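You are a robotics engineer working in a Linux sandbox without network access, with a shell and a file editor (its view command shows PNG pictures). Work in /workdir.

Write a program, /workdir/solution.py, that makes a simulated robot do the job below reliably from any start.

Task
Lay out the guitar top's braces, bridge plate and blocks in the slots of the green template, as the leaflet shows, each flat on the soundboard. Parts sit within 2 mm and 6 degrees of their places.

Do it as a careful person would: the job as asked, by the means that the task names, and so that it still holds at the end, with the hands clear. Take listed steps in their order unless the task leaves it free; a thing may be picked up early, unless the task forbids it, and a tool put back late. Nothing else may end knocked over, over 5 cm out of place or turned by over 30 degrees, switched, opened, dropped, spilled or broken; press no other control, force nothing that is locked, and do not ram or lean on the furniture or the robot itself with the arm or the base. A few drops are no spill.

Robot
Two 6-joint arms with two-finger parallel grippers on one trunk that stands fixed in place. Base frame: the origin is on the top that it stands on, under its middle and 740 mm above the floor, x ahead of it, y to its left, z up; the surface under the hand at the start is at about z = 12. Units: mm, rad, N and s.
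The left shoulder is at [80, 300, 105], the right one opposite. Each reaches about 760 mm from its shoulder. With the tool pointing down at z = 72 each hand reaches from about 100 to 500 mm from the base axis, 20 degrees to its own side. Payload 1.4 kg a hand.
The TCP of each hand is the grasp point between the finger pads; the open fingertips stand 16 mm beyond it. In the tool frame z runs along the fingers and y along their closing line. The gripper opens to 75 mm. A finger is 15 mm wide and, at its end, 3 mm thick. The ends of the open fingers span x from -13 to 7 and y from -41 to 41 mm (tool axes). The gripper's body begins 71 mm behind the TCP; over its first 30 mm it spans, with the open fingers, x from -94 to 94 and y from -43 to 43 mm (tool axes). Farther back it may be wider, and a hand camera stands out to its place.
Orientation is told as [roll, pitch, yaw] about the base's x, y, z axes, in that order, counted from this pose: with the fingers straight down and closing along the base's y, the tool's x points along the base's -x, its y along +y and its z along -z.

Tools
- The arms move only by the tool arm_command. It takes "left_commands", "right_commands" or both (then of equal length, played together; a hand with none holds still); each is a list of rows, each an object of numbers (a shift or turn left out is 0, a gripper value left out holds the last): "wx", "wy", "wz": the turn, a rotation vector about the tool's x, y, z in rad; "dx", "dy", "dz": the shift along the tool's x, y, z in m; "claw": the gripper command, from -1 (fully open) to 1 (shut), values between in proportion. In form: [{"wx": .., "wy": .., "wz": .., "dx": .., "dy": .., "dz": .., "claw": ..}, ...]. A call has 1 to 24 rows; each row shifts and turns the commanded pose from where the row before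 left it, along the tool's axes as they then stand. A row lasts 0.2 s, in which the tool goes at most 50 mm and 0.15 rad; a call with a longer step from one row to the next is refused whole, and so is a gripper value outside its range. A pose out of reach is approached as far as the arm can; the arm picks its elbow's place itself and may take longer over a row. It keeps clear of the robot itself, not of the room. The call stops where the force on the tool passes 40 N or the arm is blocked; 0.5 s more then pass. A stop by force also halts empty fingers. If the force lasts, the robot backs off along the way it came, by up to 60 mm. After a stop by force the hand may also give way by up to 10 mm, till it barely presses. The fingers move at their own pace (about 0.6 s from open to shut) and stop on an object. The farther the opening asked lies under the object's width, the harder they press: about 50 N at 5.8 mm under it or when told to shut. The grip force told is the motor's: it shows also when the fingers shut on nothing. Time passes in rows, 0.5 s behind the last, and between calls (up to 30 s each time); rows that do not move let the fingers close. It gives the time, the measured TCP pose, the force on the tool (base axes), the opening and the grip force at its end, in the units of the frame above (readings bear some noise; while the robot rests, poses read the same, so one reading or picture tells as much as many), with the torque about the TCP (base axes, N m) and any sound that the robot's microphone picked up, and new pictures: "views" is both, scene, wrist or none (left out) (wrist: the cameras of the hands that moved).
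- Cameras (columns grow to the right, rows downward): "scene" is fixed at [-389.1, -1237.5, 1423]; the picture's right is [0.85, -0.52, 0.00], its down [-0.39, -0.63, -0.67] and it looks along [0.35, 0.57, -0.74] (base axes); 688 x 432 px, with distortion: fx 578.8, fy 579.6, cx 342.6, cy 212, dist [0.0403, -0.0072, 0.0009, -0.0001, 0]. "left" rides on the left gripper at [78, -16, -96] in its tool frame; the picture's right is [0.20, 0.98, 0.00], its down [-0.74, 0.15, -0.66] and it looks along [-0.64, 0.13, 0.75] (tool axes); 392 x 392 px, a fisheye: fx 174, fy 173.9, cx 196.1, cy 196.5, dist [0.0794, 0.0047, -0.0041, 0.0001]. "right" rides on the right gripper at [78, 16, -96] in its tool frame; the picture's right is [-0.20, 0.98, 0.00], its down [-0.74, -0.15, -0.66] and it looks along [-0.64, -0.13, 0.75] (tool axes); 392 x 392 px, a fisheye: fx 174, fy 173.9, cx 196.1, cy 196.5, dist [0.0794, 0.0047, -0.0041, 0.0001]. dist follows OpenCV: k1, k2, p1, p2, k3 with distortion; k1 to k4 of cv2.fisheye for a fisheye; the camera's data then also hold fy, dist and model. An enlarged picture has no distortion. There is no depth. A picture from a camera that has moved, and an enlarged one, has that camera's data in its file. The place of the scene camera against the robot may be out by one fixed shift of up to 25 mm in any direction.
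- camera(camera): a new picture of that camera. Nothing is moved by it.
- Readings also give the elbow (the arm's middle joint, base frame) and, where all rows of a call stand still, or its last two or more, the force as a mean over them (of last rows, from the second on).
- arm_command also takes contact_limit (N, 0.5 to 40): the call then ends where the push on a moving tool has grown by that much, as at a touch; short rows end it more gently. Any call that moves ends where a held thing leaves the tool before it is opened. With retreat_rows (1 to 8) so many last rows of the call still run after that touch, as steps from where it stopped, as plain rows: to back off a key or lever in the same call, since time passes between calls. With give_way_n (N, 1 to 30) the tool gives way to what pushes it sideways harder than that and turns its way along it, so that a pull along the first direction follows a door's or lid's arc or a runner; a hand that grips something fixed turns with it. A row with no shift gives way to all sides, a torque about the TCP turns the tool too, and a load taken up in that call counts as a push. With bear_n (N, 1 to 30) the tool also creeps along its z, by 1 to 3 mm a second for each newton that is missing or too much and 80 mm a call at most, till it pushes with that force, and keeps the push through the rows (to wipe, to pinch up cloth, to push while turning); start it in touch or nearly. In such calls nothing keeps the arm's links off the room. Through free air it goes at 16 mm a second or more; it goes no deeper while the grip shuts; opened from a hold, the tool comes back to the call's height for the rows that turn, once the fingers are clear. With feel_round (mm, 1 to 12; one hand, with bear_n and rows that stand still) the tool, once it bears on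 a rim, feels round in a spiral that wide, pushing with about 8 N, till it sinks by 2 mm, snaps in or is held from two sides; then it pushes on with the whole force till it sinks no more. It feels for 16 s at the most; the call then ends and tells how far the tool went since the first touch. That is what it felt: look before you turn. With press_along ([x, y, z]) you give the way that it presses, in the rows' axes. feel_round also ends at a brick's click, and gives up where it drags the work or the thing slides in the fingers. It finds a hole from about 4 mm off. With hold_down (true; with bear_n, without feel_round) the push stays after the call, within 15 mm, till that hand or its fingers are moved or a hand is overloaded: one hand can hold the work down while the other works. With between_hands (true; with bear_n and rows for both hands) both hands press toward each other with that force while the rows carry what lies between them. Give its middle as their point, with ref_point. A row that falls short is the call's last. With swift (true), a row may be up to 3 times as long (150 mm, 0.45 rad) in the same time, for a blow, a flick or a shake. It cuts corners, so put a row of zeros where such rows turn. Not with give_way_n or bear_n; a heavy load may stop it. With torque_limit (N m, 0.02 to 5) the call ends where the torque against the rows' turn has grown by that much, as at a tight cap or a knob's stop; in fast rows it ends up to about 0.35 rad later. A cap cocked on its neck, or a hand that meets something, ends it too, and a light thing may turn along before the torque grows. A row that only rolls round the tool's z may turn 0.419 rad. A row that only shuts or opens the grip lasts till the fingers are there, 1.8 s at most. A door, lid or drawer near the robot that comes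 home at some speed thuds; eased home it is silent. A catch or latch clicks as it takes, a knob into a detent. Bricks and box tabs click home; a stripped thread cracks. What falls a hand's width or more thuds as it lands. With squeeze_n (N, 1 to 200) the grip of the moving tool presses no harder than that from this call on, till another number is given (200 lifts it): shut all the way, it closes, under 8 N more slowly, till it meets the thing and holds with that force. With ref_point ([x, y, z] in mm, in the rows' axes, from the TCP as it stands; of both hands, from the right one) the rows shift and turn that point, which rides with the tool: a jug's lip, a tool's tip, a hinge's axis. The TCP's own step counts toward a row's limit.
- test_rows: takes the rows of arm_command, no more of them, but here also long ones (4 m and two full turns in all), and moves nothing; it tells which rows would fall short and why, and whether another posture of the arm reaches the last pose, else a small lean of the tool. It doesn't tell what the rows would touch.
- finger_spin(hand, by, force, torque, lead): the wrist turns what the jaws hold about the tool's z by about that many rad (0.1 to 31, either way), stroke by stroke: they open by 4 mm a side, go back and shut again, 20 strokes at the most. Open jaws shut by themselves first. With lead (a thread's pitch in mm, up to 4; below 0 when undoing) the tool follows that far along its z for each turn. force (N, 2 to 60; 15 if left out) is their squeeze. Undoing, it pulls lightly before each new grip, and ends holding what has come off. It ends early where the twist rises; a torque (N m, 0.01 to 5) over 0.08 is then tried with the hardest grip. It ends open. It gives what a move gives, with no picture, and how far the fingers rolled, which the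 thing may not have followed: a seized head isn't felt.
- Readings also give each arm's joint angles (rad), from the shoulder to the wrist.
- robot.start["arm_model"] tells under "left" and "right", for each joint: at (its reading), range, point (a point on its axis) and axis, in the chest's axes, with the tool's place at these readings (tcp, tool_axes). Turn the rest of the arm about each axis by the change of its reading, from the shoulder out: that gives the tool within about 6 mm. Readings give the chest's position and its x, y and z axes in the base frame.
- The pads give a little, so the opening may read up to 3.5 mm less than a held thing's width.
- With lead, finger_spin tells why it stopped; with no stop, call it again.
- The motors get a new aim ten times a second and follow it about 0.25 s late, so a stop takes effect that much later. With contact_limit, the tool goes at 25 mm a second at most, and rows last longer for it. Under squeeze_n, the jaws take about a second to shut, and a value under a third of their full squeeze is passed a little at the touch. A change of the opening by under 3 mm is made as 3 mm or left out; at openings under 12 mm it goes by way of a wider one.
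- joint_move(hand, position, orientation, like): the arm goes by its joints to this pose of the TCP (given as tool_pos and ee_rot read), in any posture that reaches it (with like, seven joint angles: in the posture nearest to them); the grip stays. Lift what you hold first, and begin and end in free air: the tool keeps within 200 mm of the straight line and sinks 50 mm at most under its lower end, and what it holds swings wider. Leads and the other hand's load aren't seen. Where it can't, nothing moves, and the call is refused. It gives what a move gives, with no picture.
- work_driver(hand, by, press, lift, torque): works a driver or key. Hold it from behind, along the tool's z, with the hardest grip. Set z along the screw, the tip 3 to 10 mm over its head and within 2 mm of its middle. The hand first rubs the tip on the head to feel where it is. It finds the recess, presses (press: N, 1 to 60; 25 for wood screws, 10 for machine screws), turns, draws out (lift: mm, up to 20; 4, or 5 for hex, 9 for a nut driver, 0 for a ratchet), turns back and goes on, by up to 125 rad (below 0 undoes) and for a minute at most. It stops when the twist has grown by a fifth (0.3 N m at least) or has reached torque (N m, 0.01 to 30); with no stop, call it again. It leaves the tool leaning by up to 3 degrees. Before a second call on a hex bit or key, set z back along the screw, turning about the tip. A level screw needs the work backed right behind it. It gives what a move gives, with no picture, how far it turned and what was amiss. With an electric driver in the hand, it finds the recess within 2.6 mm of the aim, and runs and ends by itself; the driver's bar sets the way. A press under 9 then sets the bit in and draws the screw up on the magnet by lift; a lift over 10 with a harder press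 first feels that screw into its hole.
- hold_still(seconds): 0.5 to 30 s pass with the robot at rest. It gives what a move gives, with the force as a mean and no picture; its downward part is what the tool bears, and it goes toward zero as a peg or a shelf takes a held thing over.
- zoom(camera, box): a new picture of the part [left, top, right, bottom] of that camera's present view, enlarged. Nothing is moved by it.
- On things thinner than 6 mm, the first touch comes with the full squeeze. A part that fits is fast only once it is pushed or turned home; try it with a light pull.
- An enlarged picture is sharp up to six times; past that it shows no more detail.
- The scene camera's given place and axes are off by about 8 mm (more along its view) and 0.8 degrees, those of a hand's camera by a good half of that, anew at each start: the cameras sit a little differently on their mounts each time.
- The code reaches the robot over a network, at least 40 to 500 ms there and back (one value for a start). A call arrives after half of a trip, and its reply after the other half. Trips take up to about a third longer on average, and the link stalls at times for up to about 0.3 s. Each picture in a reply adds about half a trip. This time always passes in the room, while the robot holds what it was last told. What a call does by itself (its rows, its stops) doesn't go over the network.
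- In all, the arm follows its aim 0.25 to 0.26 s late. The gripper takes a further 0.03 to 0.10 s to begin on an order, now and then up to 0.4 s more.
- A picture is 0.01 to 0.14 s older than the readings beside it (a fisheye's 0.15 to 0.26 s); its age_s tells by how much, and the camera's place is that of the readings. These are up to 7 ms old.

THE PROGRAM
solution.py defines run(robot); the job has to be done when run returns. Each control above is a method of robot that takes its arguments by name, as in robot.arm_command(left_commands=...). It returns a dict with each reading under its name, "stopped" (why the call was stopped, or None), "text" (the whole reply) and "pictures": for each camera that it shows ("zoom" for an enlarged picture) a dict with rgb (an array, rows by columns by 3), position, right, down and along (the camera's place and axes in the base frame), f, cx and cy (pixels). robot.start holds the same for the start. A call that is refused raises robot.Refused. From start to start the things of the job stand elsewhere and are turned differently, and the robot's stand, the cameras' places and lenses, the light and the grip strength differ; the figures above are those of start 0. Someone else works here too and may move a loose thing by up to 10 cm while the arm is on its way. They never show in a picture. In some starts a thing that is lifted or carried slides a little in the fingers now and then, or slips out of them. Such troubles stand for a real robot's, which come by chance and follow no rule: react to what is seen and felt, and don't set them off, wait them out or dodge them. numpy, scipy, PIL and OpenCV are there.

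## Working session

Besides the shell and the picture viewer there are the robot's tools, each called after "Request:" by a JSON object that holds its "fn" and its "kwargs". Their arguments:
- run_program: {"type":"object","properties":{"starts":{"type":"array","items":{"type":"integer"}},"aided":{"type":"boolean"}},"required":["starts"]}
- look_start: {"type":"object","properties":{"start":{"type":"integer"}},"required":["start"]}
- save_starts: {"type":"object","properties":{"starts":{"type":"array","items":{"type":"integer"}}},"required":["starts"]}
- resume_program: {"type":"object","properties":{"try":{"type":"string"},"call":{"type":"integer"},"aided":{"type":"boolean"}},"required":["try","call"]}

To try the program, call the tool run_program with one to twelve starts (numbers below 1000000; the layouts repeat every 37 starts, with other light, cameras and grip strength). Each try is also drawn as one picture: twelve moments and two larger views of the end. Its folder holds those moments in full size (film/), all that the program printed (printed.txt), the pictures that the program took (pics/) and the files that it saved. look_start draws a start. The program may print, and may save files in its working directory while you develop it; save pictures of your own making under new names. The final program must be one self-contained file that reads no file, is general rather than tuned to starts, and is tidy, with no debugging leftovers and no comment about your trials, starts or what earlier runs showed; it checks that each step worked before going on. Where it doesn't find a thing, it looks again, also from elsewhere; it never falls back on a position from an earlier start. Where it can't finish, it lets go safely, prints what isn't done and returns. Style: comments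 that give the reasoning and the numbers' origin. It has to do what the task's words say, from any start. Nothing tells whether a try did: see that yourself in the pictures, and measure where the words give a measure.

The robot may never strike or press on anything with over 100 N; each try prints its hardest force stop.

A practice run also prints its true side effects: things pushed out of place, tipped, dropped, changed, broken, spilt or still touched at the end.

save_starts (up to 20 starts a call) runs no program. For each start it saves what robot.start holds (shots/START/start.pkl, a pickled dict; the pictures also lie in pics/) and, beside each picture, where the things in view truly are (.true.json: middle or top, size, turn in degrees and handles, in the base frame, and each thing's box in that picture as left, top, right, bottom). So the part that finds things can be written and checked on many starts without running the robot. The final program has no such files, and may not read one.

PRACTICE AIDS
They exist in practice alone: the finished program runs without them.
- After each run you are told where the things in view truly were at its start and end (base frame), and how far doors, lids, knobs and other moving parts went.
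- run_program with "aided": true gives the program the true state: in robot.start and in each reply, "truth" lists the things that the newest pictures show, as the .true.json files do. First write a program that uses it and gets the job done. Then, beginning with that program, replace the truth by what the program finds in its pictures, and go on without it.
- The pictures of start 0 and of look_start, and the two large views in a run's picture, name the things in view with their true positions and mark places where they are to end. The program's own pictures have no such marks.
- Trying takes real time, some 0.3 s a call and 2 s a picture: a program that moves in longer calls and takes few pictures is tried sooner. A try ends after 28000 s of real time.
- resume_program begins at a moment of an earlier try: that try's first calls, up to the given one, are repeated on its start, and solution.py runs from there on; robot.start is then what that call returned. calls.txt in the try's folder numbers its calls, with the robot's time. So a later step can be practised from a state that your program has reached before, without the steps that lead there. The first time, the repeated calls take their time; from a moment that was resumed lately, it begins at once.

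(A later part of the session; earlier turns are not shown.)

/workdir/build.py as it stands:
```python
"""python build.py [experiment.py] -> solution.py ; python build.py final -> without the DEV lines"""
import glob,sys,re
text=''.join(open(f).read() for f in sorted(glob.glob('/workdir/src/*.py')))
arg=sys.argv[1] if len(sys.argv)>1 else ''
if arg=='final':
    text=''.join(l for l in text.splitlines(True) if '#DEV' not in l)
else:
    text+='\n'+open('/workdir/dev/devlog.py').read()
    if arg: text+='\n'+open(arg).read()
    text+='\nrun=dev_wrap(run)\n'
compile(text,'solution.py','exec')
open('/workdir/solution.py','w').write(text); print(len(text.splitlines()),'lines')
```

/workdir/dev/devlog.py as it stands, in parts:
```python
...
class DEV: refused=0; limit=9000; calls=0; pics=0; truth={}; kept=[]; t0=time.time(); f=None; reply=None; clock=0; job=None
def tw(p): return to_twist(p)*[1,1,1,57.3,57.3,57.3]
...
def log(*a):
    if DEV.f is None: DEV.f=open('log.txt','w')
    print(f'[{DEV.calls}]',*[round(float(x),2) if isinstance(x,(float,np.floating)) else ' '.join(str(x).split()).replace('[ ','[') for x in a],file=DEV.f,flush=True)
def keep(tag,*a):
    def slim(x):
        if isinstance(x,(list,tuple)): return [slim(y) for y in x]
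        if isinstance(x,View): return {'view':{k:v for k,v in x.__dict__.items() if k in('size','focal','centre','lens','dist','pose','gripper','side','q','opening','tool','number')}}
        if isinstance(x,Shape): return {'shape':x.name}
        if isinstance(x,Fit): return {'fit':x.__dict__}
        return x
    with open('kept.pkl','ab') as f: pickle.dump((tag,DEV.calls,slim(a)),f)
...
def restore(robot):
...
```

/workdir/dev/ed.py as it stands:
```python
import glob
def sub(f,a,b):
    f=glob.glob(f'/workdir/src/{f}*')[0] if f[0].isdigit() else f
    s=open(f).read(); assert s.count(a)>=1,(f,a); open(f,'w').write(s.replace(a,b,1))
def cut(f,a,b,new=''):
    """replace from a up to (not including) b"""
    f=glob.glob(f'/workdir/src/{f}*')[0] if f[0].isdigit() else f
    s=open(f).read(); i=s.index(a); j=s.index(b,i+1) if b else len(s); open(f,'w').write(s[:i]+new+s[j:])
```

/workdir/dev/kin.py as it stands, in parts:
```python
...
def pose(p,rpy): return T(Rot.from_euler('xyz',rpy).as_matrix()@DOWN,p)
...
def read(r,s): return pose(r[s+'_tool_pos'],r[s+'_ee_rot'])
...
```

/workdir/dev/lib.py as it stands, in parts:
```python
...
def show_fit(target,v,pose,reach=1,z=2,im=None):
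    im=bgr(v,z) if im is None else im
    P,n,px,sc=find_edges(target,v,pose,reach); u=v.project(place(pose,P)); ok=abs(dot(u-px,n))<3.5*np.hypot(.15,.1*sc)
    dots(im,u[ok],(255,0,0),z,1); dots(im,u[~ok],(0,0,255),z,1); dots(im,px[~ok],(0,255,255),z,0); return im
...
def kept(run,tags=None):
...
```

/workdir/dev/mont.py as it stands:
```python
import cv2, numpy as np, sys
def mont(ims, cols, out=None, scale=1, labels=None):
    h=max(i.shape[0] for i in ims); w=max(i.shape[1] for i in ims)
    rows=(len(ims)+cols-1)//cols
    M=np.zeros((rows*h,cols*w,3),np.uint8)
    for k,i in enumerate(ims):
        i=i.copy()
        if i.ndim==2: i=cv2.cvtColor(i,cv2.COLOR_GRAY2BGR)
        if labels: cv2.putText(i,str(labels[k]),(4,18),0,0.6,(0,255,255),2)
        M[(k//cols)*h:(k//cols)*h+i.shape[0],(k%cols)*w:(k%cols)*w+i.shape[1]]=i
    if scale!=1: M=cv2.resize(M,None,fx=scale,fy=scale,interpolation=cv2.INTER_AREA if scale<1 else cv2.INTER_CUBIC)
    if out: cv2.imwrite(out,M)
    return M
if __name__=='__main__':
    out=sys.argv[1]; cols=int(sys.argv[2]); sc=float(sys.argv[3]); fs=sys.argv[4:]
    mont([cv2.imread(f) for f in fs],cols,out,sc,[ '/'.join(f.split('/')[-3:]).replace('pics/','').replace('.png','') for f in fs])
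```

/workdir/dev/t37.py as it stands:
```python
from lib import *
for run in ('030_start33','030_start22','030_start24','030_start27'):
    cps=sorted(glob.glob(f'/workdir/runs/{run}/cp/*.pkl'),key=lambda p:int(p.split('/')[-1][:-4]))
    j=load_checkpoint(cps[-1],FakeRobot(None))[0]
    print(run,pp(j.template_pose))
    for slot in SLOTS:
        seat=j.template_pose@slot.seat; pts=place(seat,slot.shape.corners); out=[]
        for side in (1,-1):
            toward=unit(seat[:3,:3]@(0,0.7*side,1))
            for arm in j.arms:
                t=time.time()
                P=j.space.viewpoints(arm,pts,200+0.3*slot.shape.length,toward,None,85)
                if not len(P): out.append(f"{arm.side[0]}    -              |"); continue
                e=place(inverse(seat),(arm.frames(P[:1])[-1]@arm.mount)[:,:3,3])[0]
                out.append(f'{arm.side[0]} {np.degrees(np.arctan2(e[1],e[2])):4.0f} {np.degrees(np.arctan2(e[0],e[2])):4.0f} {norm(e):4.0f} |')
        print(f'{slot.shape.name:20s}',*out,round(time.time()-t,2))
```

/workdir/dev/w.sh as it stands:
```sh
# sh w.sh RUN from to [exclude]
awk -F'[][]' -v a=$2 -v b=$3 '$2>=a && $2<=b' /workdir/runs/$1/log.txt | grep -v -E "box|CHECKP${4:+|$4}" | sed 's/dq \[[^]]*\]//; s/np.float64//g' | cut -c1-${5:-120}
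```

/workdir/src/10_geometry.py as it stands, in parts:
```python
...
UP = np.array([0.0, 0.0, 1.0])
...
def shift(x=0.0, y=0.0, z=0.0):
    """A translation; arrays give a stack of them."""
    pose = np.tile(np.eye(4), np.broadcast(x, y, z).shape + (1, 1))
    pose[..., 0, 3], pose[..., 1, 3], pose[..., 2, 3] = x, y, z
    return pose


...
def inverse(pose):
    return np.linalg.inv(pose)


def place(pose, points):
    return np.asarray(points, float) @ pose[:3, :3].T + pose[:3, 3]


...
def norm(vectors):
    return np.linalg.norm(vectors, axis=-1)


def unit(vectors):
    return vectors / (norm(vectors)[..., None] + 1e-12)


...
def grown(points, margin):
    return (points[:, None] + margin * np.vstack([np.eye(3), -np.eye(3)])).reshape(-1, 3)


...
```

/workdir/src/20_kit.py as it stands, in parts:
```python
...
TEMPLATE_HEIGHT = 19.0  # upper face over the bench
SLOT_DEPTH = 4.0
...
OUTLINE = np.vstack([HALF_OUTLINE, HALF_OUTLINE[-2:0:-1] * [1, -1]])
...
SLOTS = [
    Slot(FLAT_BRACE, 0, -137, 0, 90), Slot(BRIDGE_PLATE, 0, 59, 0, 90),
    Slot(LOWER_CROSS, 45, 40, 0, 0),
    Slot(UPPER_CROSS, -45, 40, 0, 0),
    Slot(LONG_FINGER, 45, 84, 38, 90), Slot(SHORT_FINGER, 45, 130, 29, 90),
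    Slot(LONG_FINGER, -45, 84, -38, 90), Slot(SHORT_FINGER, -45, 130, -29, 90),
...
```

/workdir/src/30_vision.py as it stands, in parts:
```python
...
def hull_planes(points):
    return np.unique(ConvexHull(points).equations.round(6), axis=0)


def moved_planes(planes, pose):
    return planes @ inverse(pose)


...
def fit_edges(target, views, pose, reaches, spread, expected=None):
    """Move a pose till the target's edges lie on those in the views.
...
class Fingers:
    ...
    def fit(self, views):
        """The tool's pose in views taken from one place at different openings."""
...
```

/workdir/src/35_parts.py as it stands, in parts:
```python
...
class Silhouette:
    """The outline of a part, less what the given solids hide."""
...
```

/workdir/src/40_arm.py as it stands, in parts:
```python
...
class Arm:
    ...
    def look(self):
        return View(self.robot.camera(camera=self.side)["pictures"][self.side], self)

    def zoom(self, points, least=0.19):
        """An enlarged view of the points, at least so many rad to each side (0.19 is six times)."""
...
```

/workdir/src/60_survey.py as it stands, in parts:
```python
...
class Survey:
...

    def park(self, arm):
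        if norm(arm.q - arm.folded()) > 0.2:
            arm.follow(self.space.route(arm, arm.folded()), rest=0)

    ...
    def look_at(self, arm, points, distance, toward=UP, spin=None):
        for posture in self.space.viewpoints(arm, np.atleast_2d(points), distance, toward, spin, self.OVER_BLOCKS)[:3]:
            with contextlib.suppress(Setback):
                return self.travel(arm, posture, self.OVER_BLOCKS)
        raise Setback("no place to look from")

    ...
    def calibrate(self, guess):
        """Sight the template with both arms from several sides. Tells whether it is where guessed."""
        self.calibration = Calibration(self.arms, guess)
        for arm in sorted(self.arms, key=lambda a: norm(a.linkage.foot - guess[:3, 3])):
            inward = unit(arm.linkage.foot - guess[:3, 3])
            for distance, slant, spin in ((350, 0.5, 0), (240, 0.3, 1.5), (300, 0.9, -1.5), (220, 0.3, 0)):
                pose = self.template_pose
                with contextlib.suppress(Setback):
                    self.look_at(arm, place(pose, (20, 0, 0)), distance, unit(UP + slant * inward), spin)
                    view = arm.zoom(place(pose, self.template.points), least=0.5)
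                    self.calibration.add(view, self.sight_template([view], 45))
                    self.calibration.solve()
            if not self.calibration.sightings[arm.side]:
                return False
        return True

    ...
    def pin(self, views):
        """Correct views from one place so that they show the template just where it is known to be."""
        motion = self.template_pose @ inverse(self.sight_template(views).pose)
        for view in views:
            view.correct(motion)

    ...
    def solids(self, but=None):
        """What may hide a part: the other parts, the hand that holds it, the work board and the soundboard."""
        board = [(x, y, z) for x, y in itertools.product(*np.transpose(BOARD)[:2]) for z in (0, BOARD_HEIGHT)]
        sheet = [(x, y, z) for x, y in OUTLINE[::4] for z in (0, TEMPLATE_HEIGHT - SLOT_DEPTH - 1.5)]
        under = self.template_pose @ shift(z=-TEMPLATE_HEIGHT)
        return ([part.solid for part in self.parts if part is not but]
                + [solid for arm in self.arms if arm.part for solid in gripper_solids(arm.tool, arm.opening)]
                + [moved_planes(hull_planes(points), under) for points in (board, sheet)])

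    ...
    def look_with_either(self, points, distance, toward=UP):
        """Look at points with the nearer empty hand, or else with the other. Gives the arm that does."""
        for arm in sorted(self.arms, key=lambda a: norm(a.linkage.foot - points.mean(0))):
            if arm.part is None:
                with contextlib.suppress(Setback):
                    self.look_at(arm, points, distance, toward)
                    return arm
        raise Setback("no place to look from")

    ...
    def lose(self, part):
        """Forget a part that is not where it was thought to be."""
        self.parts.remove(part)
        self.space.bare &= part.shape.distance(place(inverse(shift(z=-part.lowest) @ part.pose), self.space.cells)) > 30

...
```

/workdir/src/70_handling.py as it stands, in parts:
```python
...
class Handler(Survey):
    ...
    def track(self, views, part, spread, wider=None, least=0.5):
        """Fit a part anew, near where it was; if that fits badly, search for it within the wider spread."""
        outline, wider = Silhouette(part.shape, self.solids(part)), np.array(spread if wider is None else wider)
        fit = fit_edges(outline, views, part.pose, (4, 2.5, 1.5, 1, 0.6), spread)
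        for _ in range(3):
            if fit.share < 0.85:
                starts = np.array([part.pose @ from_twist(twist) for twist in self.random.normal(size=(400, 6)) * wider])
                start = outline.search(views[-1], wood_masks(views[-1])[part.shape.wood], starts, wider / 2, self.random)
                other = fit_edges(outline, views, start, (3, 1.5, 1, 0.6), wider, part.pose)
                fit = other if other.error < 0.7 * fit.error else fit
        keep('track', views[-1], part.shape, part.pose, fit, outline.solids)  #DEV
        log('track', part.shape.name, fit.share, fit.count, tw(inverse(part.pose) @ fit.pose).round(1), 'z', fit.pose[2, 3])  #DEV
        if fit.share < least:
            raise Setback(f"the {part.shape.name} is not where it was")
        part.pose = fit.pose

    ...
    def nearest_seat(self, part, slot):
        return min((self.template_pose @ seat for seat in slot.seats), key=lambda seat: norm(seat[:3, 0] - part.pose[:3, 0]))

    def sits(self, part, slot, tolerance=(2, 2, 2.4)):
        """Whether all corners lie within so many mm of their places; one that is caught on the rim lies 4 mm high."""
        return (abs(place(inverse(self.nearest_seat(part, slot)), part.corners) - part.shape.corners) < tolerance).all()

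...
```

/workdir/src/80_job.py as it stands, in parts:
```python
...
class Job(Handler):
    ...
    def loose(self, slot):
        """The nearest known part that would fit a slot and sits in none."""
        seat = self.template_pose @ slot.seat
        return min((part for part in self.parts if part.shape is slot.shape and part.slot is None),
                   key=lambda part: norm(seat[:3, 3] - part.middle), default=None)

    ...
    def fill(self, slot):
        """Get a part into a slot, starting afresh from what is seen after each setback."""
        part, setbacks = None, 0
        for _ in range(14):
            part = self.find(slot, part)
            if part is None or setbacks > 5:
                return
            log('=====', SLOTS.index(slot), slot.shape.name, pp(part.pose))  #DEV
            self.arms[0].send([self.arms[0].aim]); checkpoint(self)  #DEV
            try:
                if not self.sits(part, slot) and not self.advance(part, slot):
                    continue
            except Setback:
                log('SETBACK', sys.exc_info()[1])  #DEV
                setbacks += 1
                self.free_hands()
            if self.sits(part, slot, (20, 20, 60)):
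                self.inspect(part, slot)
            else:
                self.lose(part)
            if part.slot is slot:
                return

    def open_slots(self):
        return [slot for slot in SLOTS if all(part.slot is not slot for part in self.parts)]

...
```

```bash
cd /workdir/dev; sed -i 's/^                e=place/                if not len(P): out.append(f"{arm.side[0]}    -              |"); continue\n                e=place/' t37.py; python t37.py
```

```text
030_start33 [ 299.7 -179.2   18.9    0.     0.   -90. ]
flat brace           l   35    0  242 | r   10   -2  197 | l   -4  -17  231 | r  -34   -0  242 | 0.17
bridge plate         l   35   -0  230 | r   25  -10  222 | l   26  -55  220 | r  -34   -2  230 | 0.09
lower cross brace    l   35  -20  291 | r  -12  -17  248 | l  -14  -28  267 | r  -34   -1  293 | 0.13
upper cross brace    l  -58  -64  349 | r   17   -1  210 | l  -34    0  297 | r  -35    4  250 | 0.05
long finger brace    l   32   -3  218 | r   34   -0  222 | l   21   -6  261 | r  -26  -19  193 | 0.03
short finger brace   l   33   -4  227 | r   35   -0  221 | l    -              | r  -13  -10  219 | 0.02
long finger brace    l   34    0  215 | r    6   -4  218 | l   -5  -13  221 | r  -34    0  227 | 0.15
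short finger brace   l   42   -5  232 | r    8   -5  214 | l   16  -13  232 | r  -34   -0  217 | 0.13
long tone bar        l  -64   15  322 | r   28    8  196 | l  -35    0  276 | r  -28    2  246 | 0.08
short tone bar       l  -26    7  253 | r   12   11  242 | l  -33   -2  262 | r  -35    2  235 | 0.11
transverse bar       l   34    0  267 | r    7  -17  267 | l   -0   -8  244 | r  -35   -1  263 | 0.14
neck block           l   31   -1  240 | r    9  -14  231 | l  -11  -21  225 | r  -32    1  241 | 0.18
end block            l   31    1  279 | r   28   -5  242 | l    -              | r  -20  -13  245 | 0.03
030_start22 [ 358.1 -323.9   18.9    0.     0.   -89.4]
flat brace           l   35   -0  247 | r   23  -18  246 | l   11  -16  217 | r  -35    1  243 | 0.1
bridge plate         l   35   -1  295 | r   35   -2  227 | l   36  -37  243 | r  -26   -8  243 | 0.04
lower cross brace    l   49  -35  325 | r    9  -12  264 | l   -2  -64  324 | r  -34   -0  288 | 0.09
upper cross brace    l  -30  -31  347 | r    6   -6  218 | l  -48   -3  357 | r  -34    0  287 | 0.12
long finger brace    l   33    8  264 | r   34    0  220 | l   51   28  343 | r  -14  -13  228 | 0.02
short finger brace   l   50    8  283 | r   34   -1  217 | l    -              | r   -6  -17  209 | 0.02
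long finger brace    l   46  -18  220 | r   18   -7  208 | l   37  -55  292 | r  -33   -1  221 | 0.16
short finger brace   l   55   -6  240 | r   26  -16  223 | l   39  -54  247 | r  -34   -1  210 | 0.11
long tone bar        l  -65  -36  306 | r    7    4  247 | l  -49    6  289 | r  -34    0  249 | 0.15
short tone bar       l  -51  -29  299 | r   10   12  238 | l  -50   21  304 | r  -35    1  242 | 0.17
transverse bar       l   34   -0  278 | r   16  -14  259 | l   20    3  304 | r  -34   -1  251 | 0.07
neck block           l   30   -2  238 | r   15  -16  226 | l   13  -15  295 | r  -31   -2  241 | 0.11
end block            l   58   -9  305 | r   30   -1  242 | l    -              | r  -13  -13  227 | 0.02
030_start24 [ 357.5 -231.1   19.     0.     0.   -90.1]
flat brace           l   36   -0  247 | r   17  -24  252 | l    3   -5  237 | r  -35   -2  237 | 0.13
bridge plate         l   34    0  226 | r   31   -0  213 | l   27  -23  304 | r  -30   -6  251 | 0.07
lower cross brace    l   42  -21  291 | r  -21  -23  298 | l   -7  -26  273 | r  -35   -2  287 | 0.11
upper cross brace    l  -33   -8  415 | r    9   28  299 | l  -36   -5  285 | r  -37    1  283 | 0.07
long finger brace    l   37    0  249 | r   34    0  225 | l   49   45  218 | r   -3    3  227 | 0.02
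short finger brace   l   35   -6  243 | r   34    1  217 | l   34   16  395 | r   -5  -10  219 | 0.02
long finger brace    l   34   -7  234 | r    7  -17  230 | l   -4  -27  251 | r  -35    0  219 | 0.17
short finger brace   l   38  -11  219 | r   12   -8  212 | l    8  -22  238 | r  -34    0  215 | 0.13
long tone bar        l  -55  -17  416 | r   11   16  263 | l  -34   -1  262 | r  -34   -0  267 | 0.1
short tone bar       l    -              | r   12   19  246 | l  -35    0  292 | r  -34   -0  245 | 0.12
transverse bar       l   35   -1  264 | r   22  -18  230 | l    7   -9  228 | r  -30    1  271 | 0.1
neck block           l   30   -1  240 | r   13  -16  244 | l    2  -21  238 | r  -30    1  240 | 0.13
end block            l   48  -10  238 | r   30   -2  246 | l    -              | r  -22  -16  254 | 0.03
030_start27 [ 341.1 -336.1   18.9    0.     0.   -91.2]
flat brace           l   35    1  257 | r   24   -8  246 | l   17    1  262 | r  -35    1  235 | 0.1
bridge plate         l   40   -6  243 | r   34    0  233 | l    -              | r  -22  -11  240 | 0.04
lower cross brace    l   34  -38  337 | r    6  -24  246 | l   12  -34  296 | r  -36    2  285 | 0.1
upper cross brace    l    -              | r  -14   26  258 | l  -46  -19  330 | r  -34    0  288 | 0.12
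long finger brace    l   42   -3  274 | r   34   -0  225 | l    -              | r   -8  -15  212 | 0.02
short finger brace   l   46   -7  303 | r   33   -1  215 | l    -              | r   -9  -14  186 | 0.02
long finger brace    l   53  -14  228 | r   20   -3  206 | l   52  -52  368 | r  -33   -0  219 | 0.13
short finger brace   l   44  -23  319 | r   32   -6  198 | l    -              | r  -36    0  219 | 0.11
long tone bar        l  -70  -61  531 | r   14   25  247 | l  -38    3  316 | r  -36   -3  261 | 0.15
short tone bar       l    -              | r   15   15  229 | l  -53  -18  281 | r  -34    0  249 | 0.17
transverse bar       l   34   -0  264 | r   21  -25  262 | l   30  -49  326 | r  -34   -3  254 | 0.08
neck block           l   31   -0  243 | r   15  -12  244 | l    7   -9  255 | r  -31    0  243 | 0.13
end block            l   59    3  399 | r   30    1  235 | l    -              | r   -3   -2  222 | 0.02
```

```bash
cd /workdir; cat > dev/e20.py <<'EOF'
def run(robot):
    self=restore(robot)[0]
    if len(self.open_slots())==1: self.fill(self.open_slots()[0])
    todo=[(p,p.slot) for p in self.parts if p.slot] or [(self.loose(SLOTS[0]),SLOTS[0])]
    for arm in self.arms[::-1]:
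      for part,slot in todo:
        seat=part.pose=self.nearest_seat(part,slot); part.slot=None
        for side in (1,-1):
            try:
                self.look_at(arm,part.corners,190+0.3*part.shape.length,unit(UP+0.7*side*seat[:3,1]))
                view=arm.zoom(grown(part.corners,20))
                self.pin([arm.look(),view])
                keep('insp',view,part.shape,SLOTS.index(slot),seat,[p.solid for p in self.parts if p is not part],self.template_pose)
            except Setback as e: log('SETBACK',e)
        part.slot=slot
EOF
python build.py dev/e20.py; ls runs/030_start22/cp | sort -n | tail -2; head -3 runs/030_start33/calls.txt; grep -n "^ *86[456]" runs/030_start33/calls.txt | cut -c1-100; tail -1 runs/030_start33/cp/index.txt
```

```text
2375 lines
936.pkl
971.pkl
1 1.2 s arm_command
2 1.3 s zoom
3 2.7 s arm_command
864:864 1565.2 s camera
865:865 1566.1 s arm_command
866:866 1567.6 s arm_command
865 1566.1 106.2 305.9
```

Request:
{"fn": "resume_program", "kwargs": {"try": "030_start33", "call": 865}}

```text
start 33: the program ran to its end; ended at 1883 s after 193 calls; force stops 0; side effects: none; picture: runs/031_start33/film.png
truly, at the start (base frame, mm): lower cross brace middle [218.0, 51.0, 8.0], turned 167.0 degrees; upper cross brace middle [341.0, -423.0, 8.0], turned 0.0 degrees; transverse bar middle [411.0, 236.0, 8.0], turned 118.0 degrees; flat brace middle [235.0, 168.0, 3.0], turned -10.0 degrees; long tone bar middle [217.0, -532.0, 7.0], turned -7.0 degrees; short tone bar middle [167.0, -678.0, 7.0], turned -120.0 degrees; long finger brace middle [249.0, 235.0, 6.0], turned -124.0 degrees; short finger brace middle [57.0, 137.0, 6.0], turned -29.0 degrees; long finger brace middle [539.0, -434.0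, 6.0], turned -8.0 degrees; short finger brace middle [242.0, -625.0, 6.0], turned 128.0 degrees; bridge plate middle [369.0, -547.0, 10.0], turned 0.0 degrees; neck block middle [192.0, 266.0, 29.0], turned 21.0 degrees; end block middle [409.0, 79.0, 33.0], turned -11.0 degrees; pickup cover middle [379.0, 390.0, 12.0], turned -95.0 degrees; maple spacer middle [309.0, 335.0, 5.0], turned -87.0 degrees; pole piece middle [249.0, 325.0, 19.0], turned -90.0 degrees
truly, at the end (base frame, mm): lower cross brace middle [332.0, -208.0, 23.0], turned -45.0 degrees; upper cross brace middle [275.0, -209.0, 23.0], turned -135.0 degrees; transverse bar middle [304.0, -66.0, 23.0], turned 180.0 degrees; flat brace middle [304.0, -43.0, 18.0], turned 0.0 degrees; long tone bar middle [291.0, -306.0, 22.0], turned 20.0 degrees; short tone bar middle [334.0, -332.0, 22.0], turned 20.0 degrees; long finger brace middle [218.0, -212.0, 21.0], turned 135.0 degrees; short finger brace middle [193.0, -253.0, 23.0], turned 136.0 degrees; long finger brace middle [391.0, -212.0, 21.0], turned 45.0 degrees; short finger brace middle [416.0, -251.0, 21.0], turned -135.0 degrees; bridge plate middle [304.0, -239.0, 17.0], turned -90.0 degrees; neck block middle [304.0, -17.0, 44.0], turned 90.0 degrees; end block middle [304.0, -389.0, 48.0], turned -90.0 degrees; leaflet middle [576.0, -151.0, 133.0], turned -90.0 degrees; maple spacer middle [309.0, 335.0, 5.0], turned -87.0 degrees; pole piece middle [249.0, 325.0, 19.0], turned -90.0 degrees
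```

Request:
{"fn": "resume_program", "kwargs": {"try": "030_start24", "call": 255}}

```text
start 24: the program ran to its end; ended at 513 s after 14 calls; force stops 0; side effects: none; picture: runs/032_start24/film.png
truly, at the start (base frame, mm): lower cross brace middle [360.0, -7.0, 8.0], turned 9.0 degrees; upper cross brace middle [380.0, -488.0, 8.0], turned -175.0 degrees; transverse bar middle [286.0, 46.0, 8.0], turned -3.0 degrees; flat brace middle [399.0, 143.0, 3.0], turned -8.0 degrees; long tone bar middle [65.0, -484.0, 7.0], turned -78.0 degrees; short tone bar middle [154.0, -577.0, 7.0], turned -97.0 degrees; long finger brace middle [181.0, 118.0, 6.0], turned 58.0 degrees; short finger brace middle [122.0, -77.0, 6.0], turned 66.0 degrees; long finger brace middle [326.0, -653.0, 6.0], turned -108.0 degrees; short finger brace middle [189.0, -473.0, 6.0], turned 160.0 degrees; bridge plate middle [419.0, -597.0, 10.0], turned 0.0 degrees; neck block middle [116.0, 67.0, 29.0], turned -53.0 degrees; end block middle [553.0, 113.0, 33.0], turned -34.0 degrees; pickup cover middle [429.0, 340.0, 12.0], turned -95.0 degrees; maple spacer middle [359.0, 285.0, 5.0], turned -87.0 degrees; pole piece middle [299.0, 315.0, 19.0], turned -90.0 degrees
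truly, at the end (base frame, mm): lower cross brace middle [360.0, -7.0, 8.0], turned 9.0 degrees; upper cross brace middle [380.0, -488.0, 8.0], turned -175.0 degrees; transverse bar middle [286.0, 46.0, 8.0], turned -3.0 degrees; flat brace middle [352.0, -93.0, 20.0], turned 180.0 degrees; long tone bar middle [65.0, -484.0, 7.0], turned -78.0 degrees; short tone bar middle [154.0, -577.0, 7.0], turned -97.0 degrees; long finger brace middle [181.0, 118.0, 6.0], turned 58.0 degrees; short finger brace middle [122.0, -77.0, 6.0], turned 66.0 degrees; long finger brace middle [326.0, -653.0, 6.0], turned -108.0 degrees; short finger brace middle [189.0, -473.0, 6.0], turned 160.0 degrees; bridge plate middle [419.0, -597.0, 10.0], turned 0.0 degrees; neck block middle [116.0, 67.0, 29.0], turned -53.0 degrees; end block middle [553.0, 113.0, 33.0], turned -34.0 degrees; pole piece middle [299.0, 275.0, 19.0], turned -90.0 degrees; maple spacer middle [359.0, 285.0, 5.0], turned -87.0 degrees; pole piece middle [254.0, 275.0, 19.0], turned -90.0 degrees
```

```bash
cd /workdir/dev; grep -c SETB ../runs/031*/log.txt ../runs/032*/log.txt; grep sight ../runs/031*/log.txt | awk '{print $4}' | sort -n | head -8 | xargs; cat > t38.py <<'EOF'
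from lib import *
top=float(sys.argv[1]) if len(sys.argv)>1 else 15.5
ims=[]
for run in ('031_start33','032_start24'):
    K=kept(run,['insp'])
    for n in sorted({k[4] for k in K}):
        ks=[k for k in K if k[4]==n]; _,_,_,sh,_,seat,sol,T=ks[0]
        sheet=[(x,y,z) for x,y in OUTLINE[::4] for z in (0,top)]
        out=Silhouette(sh,list(sol)+[moved_planes(hull_planes(sheet),T@shift(z=-TEMPLATE_HEIGHT))])
        views=[k[2] for k in ks]; ang=[int(np.degrees(np.arctan2(*place(inverse(seat),v.eye)[1:]))) for v in views]
        print(sh.name,ang)
        for sel in ([0,1],[2,3],[0,1,2],[0,1,2,3]):
            if max(sel)>=len(views): continue
            vs=[views[i] for i in sel]
            f=fit_edges(out,vs,seat,(4,2.5,1.5,1,0.6),(1,1,2,0.05,0.05,0.01))
            d=place(inverse(seat)@f.pose,sh.corners)-sh.corners
            print('   ',sel,round(f.share,2),f.count,tw(inverse(seat)@f.pose).round(1),abs(d).max(0).round(1))
        ims+=[show_fit(out,v,f.pose,1,1) for v in views[:2]]
mont(ims,7,'../view/a.png',0.7)
EOF
rm -f ../view/a.png; python t38.py
```

```text
../runs/031_start33/log.txt:5
../runs/032_start24/log.txt:0
0.55 0.69 0.69 0.7 0.71 0.71 0.72 0.73
flat brace [34, -4, 6, -34]
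    [0, 1] 0.96 86 [ 0.6  0.4  0.3  0.2 -0.1  0.1] [0.6 0.6 0.5]
    [2, 3] 0.94 72 [ 0.7  0.3  0.4 -0.4  0.2  0.2] [0.8 0.6 0.7]
    [0, 1, 2] 0.97 131 [ 0.6  0.4  0.3  0.2 -0.1  0.2] [0.6 0.6 0.5]
    [0, 1, 2, 3] 0.96 160 [ 0.6  0.4  0.3  0.1 -0.   0.1] [0.6 0.6 0.3]
bridge plate [25, -35, 33, 17]
    [0, 1] 0.86 73 [ 0.   0.   0.5 -0.6 -0.3 -0.2] [0.1 0.3 1. ]
    [2, 3] 0.67 51 [ 0.1  0.3  1.5 -1.5  0.5 -0. ] [0.1 0.4 2.4]
    [0, 1, 2] 0.84 100 [-0.1 -0.3  1.  -0.5  0.   0.2] [0.1 0.5 1.1]
    [0, 1, 2, 3] 0.79 123 [-0.1  0.2  0.6 -1.2 -0.3 -0. ] [0.1 0.4 1.3]
lower cross brace [-3, -34, 29, -22]
    [0, 1] 0.96 130 [-0.4  0.1  0.6 -0.1  0.1  0.2] [0.4 0.4 0.7]
    [2, 3] 0.9 123 [-0.8  0.2  0.5 -0.1 -0.1  0.2] [0.8 0.7 0.6]
    [0, 1, 2] 0.92 188 [-0.5  0.   0.4 -0.1  0.   0.1] [0.5 0.4 0.5]
    [0, 1, 2, 3] 0.93 254 [-0.5  0.1  0.4 -0.2  0.   0.2] [0.6 0.5 0.4]
upper cross brace [14, -34, -50, -33]
    [0, 1] 0.87 118 [ 0.7 -0.4  0.6 -0.2  0.   0.1] [0.7 0.6 0.7]
    [2, 3] 0.77 101 [0.4 0.2 0.3 0.5 0.  0. ] [0.4 0.3 0.4]
    [0, 1, 2] 0.88 175 [ 0.7 -0.3  0.5  0.1  0.1  0. ] [0.8 0.4 0.8]
    [0, 1, 2, 3] 0.82 218 [ 0.6 -0.2  0.5  0.2  0.1  0.1] [0.6 0.3 0.7]
long finger brace [7, -33, -45, -34]
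    [0, 1] 0.95 78 [-0.5  0.2  0.3  0.  -0.1  0. ] [0.5 0.2 0.4]
    [2, 3] 0.93 76 [-0.8 -0.2  0.1  0.6  0.3 -0.1] [0.8 0.3 0.3]
    [0, 1, 2] 0.93 114 [-0.5  0.2  0.  -0.2  0.4  0. ] [0.6 0.2 0.2]
    [0, 1, 2, 3] 0.91 145 [-0.6  0.1 -0.1 -0.1  0.6 -0. ] [0.6 0.2 0.4]
short finger brace [33, -15, 33]
    [0, 1] 0.97 67 [-0.   0.1 -0.1 -0.1 -0.5  0. ] [0.1 0.1 0.3]
    [0, 1, 2] 0.95 101 [ 0.1  0.1 -0.1 -0.2 -0.5 -0. ] [0.1 0.1 0.3]
long finger brace [5, -34, 31, -6]
    [0, 1] 0.96 79 [-0.1  0.2  0.   0.2 -0.1  0.2] [0.2 0.3 0.1]
    [2, 3] 0.86 71 [0.2 0.5 1.4 0.1 0.  0.2] [0.3 0.6 1.4]
    [0, 1, 2] 0.93 115 [ 0.1 -0.1  0.4 -0.5  0.   0.1] [0.1 0.1 0.4]
    [0, 1, 2, 3] 0.75 120 [-0.1 -0.   0.4 -0.5 -0.1  0.1] [0.1 0.1 0.5]
short finger brace [34, -3, -12, -33]
    [0, 1] 0.59 47 [ 0.2 -0.4  1.2  0.   4.3 -0.1] [1.1 0.4 2.7]
    [2, 3] 0.91 82 [-2.9 -0.4  2.3 -0.2  4.6  0.3] [3.  0.5 4. ]
    [0, 1, 2] 0.94 116 [-3.2 -0.4  1.6 -0.3  5.9  0.5] [3.3 0.5 3.7]
    [0, 1, 2, 3] 0.54 90 [-0.1 -0.4  1.3 -0.8  7.4 -0.1] [1.5 0.5 3.9]
long tone bar [-33, -34]
    [0, 1] 0.98 118 [ 0.4  0.4  0.2  0.3 -0.2 -0.3] [0.4 0.9 0.6]
short tone bar [32, -6, 36]
    [0, 1] 0.93 100 [-0.  -0.2  0.2 -0.4  0.   0.1] [0.  0.3 0.2]
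    [0, 1, 2] 0.96 155 [ 0.1 -0.2  0.  -0.5  0.   0.1] [0.1 0.3 0.1]
transverse bar [18, -34, 33, 8]
    [0, 1] 1.0 126 [-0.3 -0.   0.2 -0.   0.1 -0.2] [0.3 0.4 0.4]
    [2, 3] 0.92 118 [-0.5  0.5  1.1 -0.5  0.2 -0.4] [0.6 1.1 1.5]
    [0, 1, 2] 0.98 185 [-0.3 -0.1  0.3 -0.2  0.1 -0.2] [0.4 0.5 0.5]
    [0, 1, 2, 3] 0.94 238 [-0.3  0.   0.3 -0.7  0.1 -0.3] [0.3 0.5 0.6]
neck block [30, -16, 6, -30]
    [0, 1] 0.89 102 [-0.8  0.1 -0.1  0.4  0.5  0.2] [0.9 0.4 0.4]
    [2, 3] 0.97 114 [-0.7 -0.9  0.9 -0.  -0.1  0.1] [0.8 0.9 1. ]
    [0, 1, 2] 0.75 127 [-0.6 -0.1  0.8  0.6  0.4  0.3] [0.7 0.9 1.1]
    [0, 1, 2, 3] 0.7 159 [-0.7  0.2  0.7  0.9  0.  -0.2] [0.8 0.9 0.9]
end block [30, -16, 31]
    [0, 1] 0.68 74 [ 1.   0.6 -0.3  1.4  0.4  0.1] [1.5 1.1 0.7]
    [0, 1, 2] 0.65 108 [-0.1 -0.2 -1.7  0.3  0.   0.1] [0.1 0.5 1.7]
flat brace [5, -34, 34, 0]
    [0, 1] 0.94 120 [-1.7 -0.6  2.7 -1.1  1.6  0.1] [1.8 0.7 4.8]
    [2, 3] 0.94 111 [-1.7 -0.5  1.9 -0.3  1.6  0. ] [1.8 0.5 3.9]
    [0, 1, 2] 0.92 170 [-1.7 -0.5  2.3 -0.2  1.6 -0. ] [1.8 0.5 4.2]
    [0, 1, 2, 3] 0.94 230 [-1.7 -0.5  2.2 -0.4  1.6 -0. ] [1.8 0.5 4.2]
```

View /workdir/view/a.png

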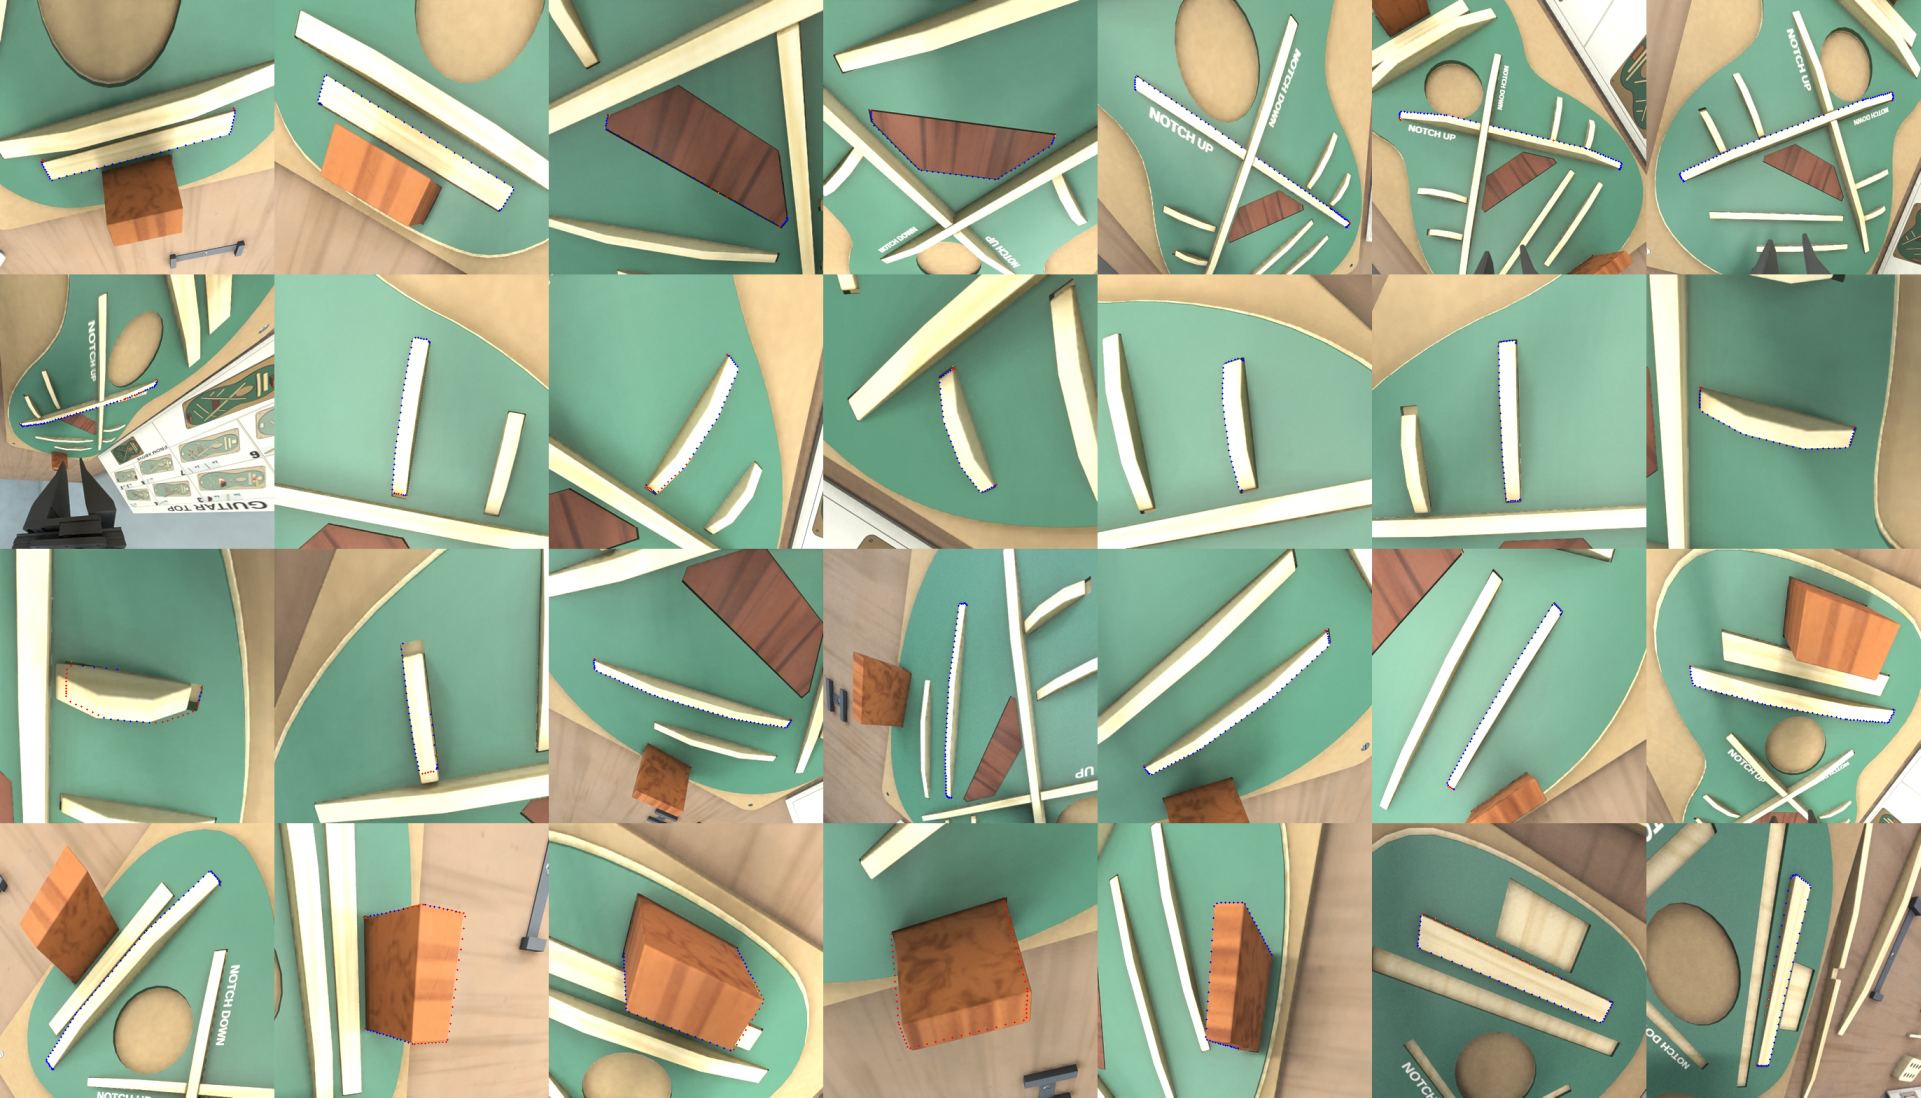

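```bash
cd /workdir; sh dev/w.sh 030_start33 595 626 'glide|settle'; cd dev; cat > t39.py <<'EOF'
from lib import *
run='030_start33'; ims=[]
for _,n,v,sh,p0,f,sol in kept(run,lambda t,n:t=='track' and 610<n<626):
    ims+=[show_fit(Silhouette(sh,sol),v,p0,1,1),show_fit(Silhouette(sh,sol),v,f.pose,1,1)]
mont(ims,4,'../view/a.png',1.2)
EOF
rm -f ../view/a.png; python t39.py
```

```text
[595] ===== 7 short finger brace [300.1 98.2 1.1 0. 0. -152.9]
[596] plan direct short finger brace 1.09 right [2.2 -0. 22.9 180. 10. -0. ]
[603] track short finger brace 1.0 52 [2.3 -2. -0.3 0.1 0. -0.3] z 0.81
[605] track short finger brace 1.0 52 [0.9 -0.9 -1.1 0. -0. 0.1] z -0.29
[611] floor at 0.14 part -0.29 [0.] rise 0.43 planned 5.69 True
[617] shut 5.9 [-0.3 -0.7 0.2 0.1 -0.1 0.2]
[619] track short finger brace 1.0 19 [-2. 0.2 0.1 -0.1 -0.3 0.2] z 47.31
[624] track short finger brace 0.76 16 [3.3 -0.1 -0.1 0.6 0.2 -0.1] z 24.85
[624] sight right 0.8 210 [-0.36 0.2 2.24 0.59 -0.14 0.11]
```

View /workdir/view/a.png

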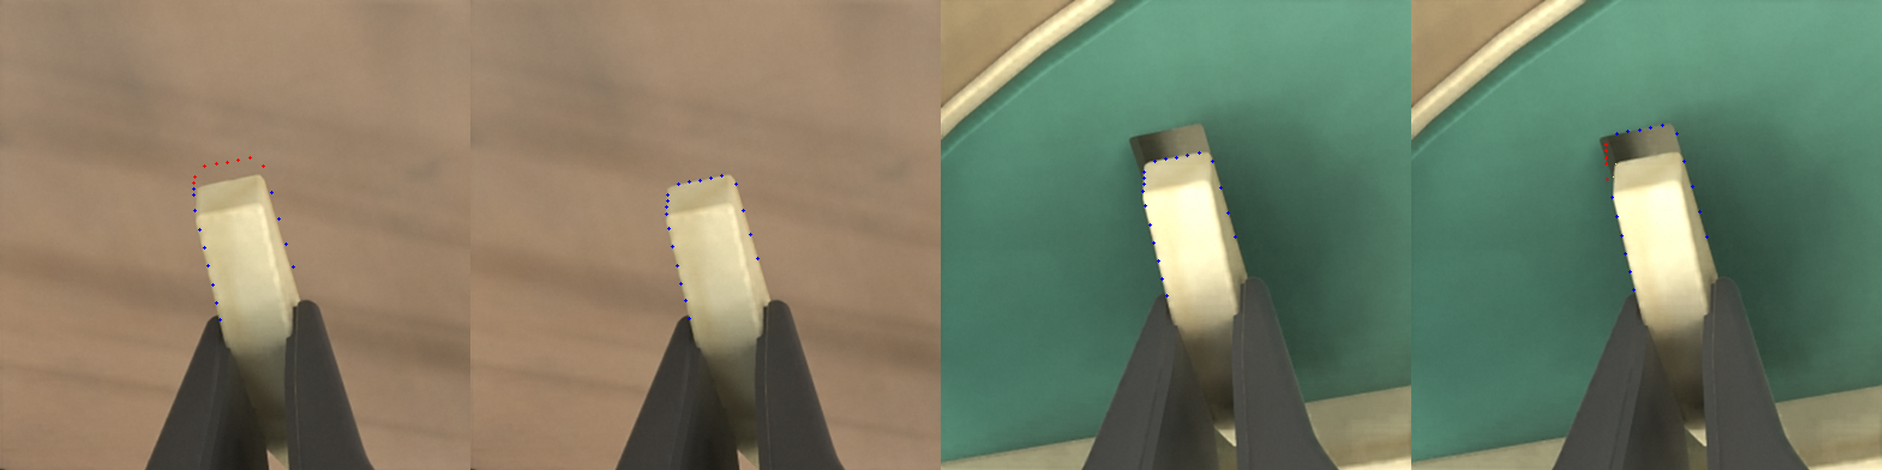

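```bash
cd /workdir; PYTHONPATH=dev python - <<'EOF'
from ed import *
sub('70','''        fit = fit_edges(outline, views, part.pose, (4, 2.5, 1.5, 1, 0.6), spread)
''','''        fit = min((fit_edges(outline, views, part.pose, reaches, spread) for reaches in ((1, 0.6), (4, 2.5, 1.5, 1, 0.6))),
                  key=lambda fit: fit.error)  # the wide reach alone may catch the edge of a slot behind the part
''')
cut('70','    def sits(self, part, slot','ZZZZ','') if False else None
s=open('/workdir/src/70_handling.py').read()
i=s.index('    def sits(self, part, slot')
s=s[:i]+'''    def sits(self, part, slot):
        """Whether all corners lie at their places as far as pictures tell; one that is caught on the rim lies 4 mm high."""
        off = place(inverse(self.nearest_seat(part, slot)), part.corners) - part.shape.corners
        return (abs(off) - part.shape.height / 60 < (1.9, 1.9, 1.5)).all()

    def view_aslant(self, arm, part, slant):
        """An enlarged view of a part on the template from one of its sides."""
        self.look_at(arm, part.corners, 190 + 0.3 * part.shape.length, unit(UP + slant * part.pose[:3, 1]))
        view = arm.zoom(grown(part.corners, 20))
        self.pin([arm.look(), view])
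        return view

    def inspect(self, part, slot):
        """Look for a part at a slot. Note that it sits in it, where else it lies, or that it is lost.

        It takes views from two sides to tell a part that lies too high from one that lies aside.
        """
        seat, views, seen = self.nearest_seat(part, slot), [], None
        near, far = self.nearest_first(seat[:3, 3])
        part.slot = None
        for arm, slant in ((near, 0.7), (near, -0.7), (far, 0.7), (far, -0.7), (near, 0.4), (near, -0.4)):
            with contextlib.suppress(Setback):
                part.pose = seat
                views.append(self.view_aslant(arm, part, slant))
                if np.ptp([np.arctan2(*place(inverse(seat), view.eye)[1:]) for view in views]) > 0.4:
                    self.track(views, part, (1, 1, 2, 0.05, 0.05, 0.01), (4, 4, 3, 0.3, 0.1, 0.03), least=0.6)
                    log('INSPECT', part.shape.name, len(views), abs(place(inverse(seat), part.corners) - part.shape.corners).max(0).round(1))  #DEV
                    if self.sits(part, slot):
                        part.pose, part.slot = seat, slot
                        return
                    if seen is not None:
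                        return
                    seen = part.pose
        if seen is None:
            self.lose(part)
        else:
            part.pose = seen
'''
open('/workdir/src/70_handling.py','w').write(s)
sub('60','''        for arm in sorted(self.arms, key=lambda a: norm(a.linkage.foot - points.mean(0))):
            if arm.part is None:''','''        for arm in self.nearest_first(points.mean(0)):
            if arm.part is None:''')
sub('60','for arm in sorted(self.arms, key=lambda a: norm(a.linkage.foot - guess[:3, 3])):','for arm in self.nearest_first(guess[:3, 3]):')
sub('60','''    def park(self, arm):''','''    def nearest_first(self, point):
        return sorted(self.arms, key=lambda arm: norm(arm.linkage.foot - point))

    def park(self, arm):''')
sub('60','''the work board and the soundboard."""''','''the work board, and the walls of a slot."""''')
sub('60','for z in (0, TEMPLATE_HEIGHT - SLOT_DEPTH - 1.5)]','for z in (0, TEMPLATE_HEIGHT - 3.5)]')
sub('80','''            if self.sits(part, slot, (20, 20, 60)):''','''            if norm((part.middle - self.nearest_seat(part, slot)[:3, 3])[:2]) < 20:''')
EOF
grep -n "sits(" src/*.py; cd dev; cat > t40.py <<'EOF'
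from lib import *
for run in ('030_start33','030_start22','030_start24','030_start27'):
  log_=open(f'/workdir/runs/{run}/log.txt').read()
  for _,n,v,sh,p0,f,sol in kept(run,['track']):
    if f'[{n}] INSPECT' in log_: continue
    g=fit_edges(Silhouette(sh,sol),[v],p0,(1,0.6),(3,1,1,.02,.02,.02))
    d=tw(inverse(f.pose)@g.pose)
    if g.error<f.error and norm(d[:3])>1: print(run,n,sh.name,round(f.share,2),round(g.share,2),round(f.error,2),round(g.error,2),tw(inverse(p0)@f.pose).round(1),tw(inverse(p0)@g.pose).round(1))
EOF
python t40.py
```

```text
src/70_handling.py:242:    def sits(self, part, slot):
src/70_handling.py:269:                    if self.sits(part, slot):
src/80_job.py:212:                if not self.sits(part, slot) and not self.advance(part, slot):
030_start33 386 upper cross brace 0.87 0.93 0.98 0.72 [ 4.7 -0.2 -0.2 -0.  -0.1  0.2] [ 1.3 -0.3 -0.  -0.  -0.3  0.1]
030_start33 624 short finger brace 0.76 1.0 1.62 0.19 [ 3.3 -0.1 -0.1  0.6  0.2 -0.1] [ 0.1 -0.   0.1 -0.1 -0.   0.1]
030_start33 721 transverse bar 0.91 0.91 0.91 0.9 [-1.9  0.6  1.  -0.1 -0.3  0. ] [-0.5  0.7  0.3 -0.  -0.2 -0. ]
030_start33 750 transverse bar 0.76 0.95 1.4 0.47 [-2.6 -0.3 -0.1  0.8 -0.2 -0. ] [-0.5 -0.4 -0.4  0.3 -0.3 -0.2]
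030_start24 878 long finger brace 0.71 0.79 1.86 1.18 [ 2.8 -0.2  0.1  0.2  0.3  0.3] [-0.  -0.   0.1  0.1  0.1  0.2]
030_start24 932 short finger brace 0.71 0.81 1.88 1.09 [ 3.5 -0.1 -0.1  0.5  0.2 -0.1] [-0.  -0.1  0.  -0.  -0.   0.1]
030_start24 958 short finger brace 0.43 0.48 3.22 3.06 [ 2.7 -0.2 -0.1  0.   0.2 -0.3] [-1.8  0.1  0.   0.1  0.  -0.4]
030_start24 1076 short tone bar 0.83 0.97 1.04 0.2 [-1.3  0.  -0.  -0.1 -0.2 -0.1] [-0.   0.  -0.  -0.1 -0.  -0. ]
030_start24 1132 transverse bar 0.8 0.96 1.23 0.49 [-1.2 -0.   0.   0.3 -0.   0. ] [-0.1  0.   0.2  0.3 -0.1  0.1]
030_start27 430 bridge plate 0.85 0.98 1.18 0.64 [-0.  -0.   0.2  0.5 -0.  -0. ] [-0.4  0.3  1.4  0.4  0.9 -0.3]
030_start27 808 short finger brace 0.78 0.8 1.65 1.01 [ 3.9 -0.  -0.   0.5  0.1  0.1] [ 0.1 -0.   0.1 -0.1 -0.   0.1]
030_start27 869 long tone bar 0.9 0.92 0.79 0.65 [-0.2 -0.3 -0.  -1.2 -2.5  0.4] [ 1.2 -0.2 -0.2 -0.4 -0.3  0.2]
```

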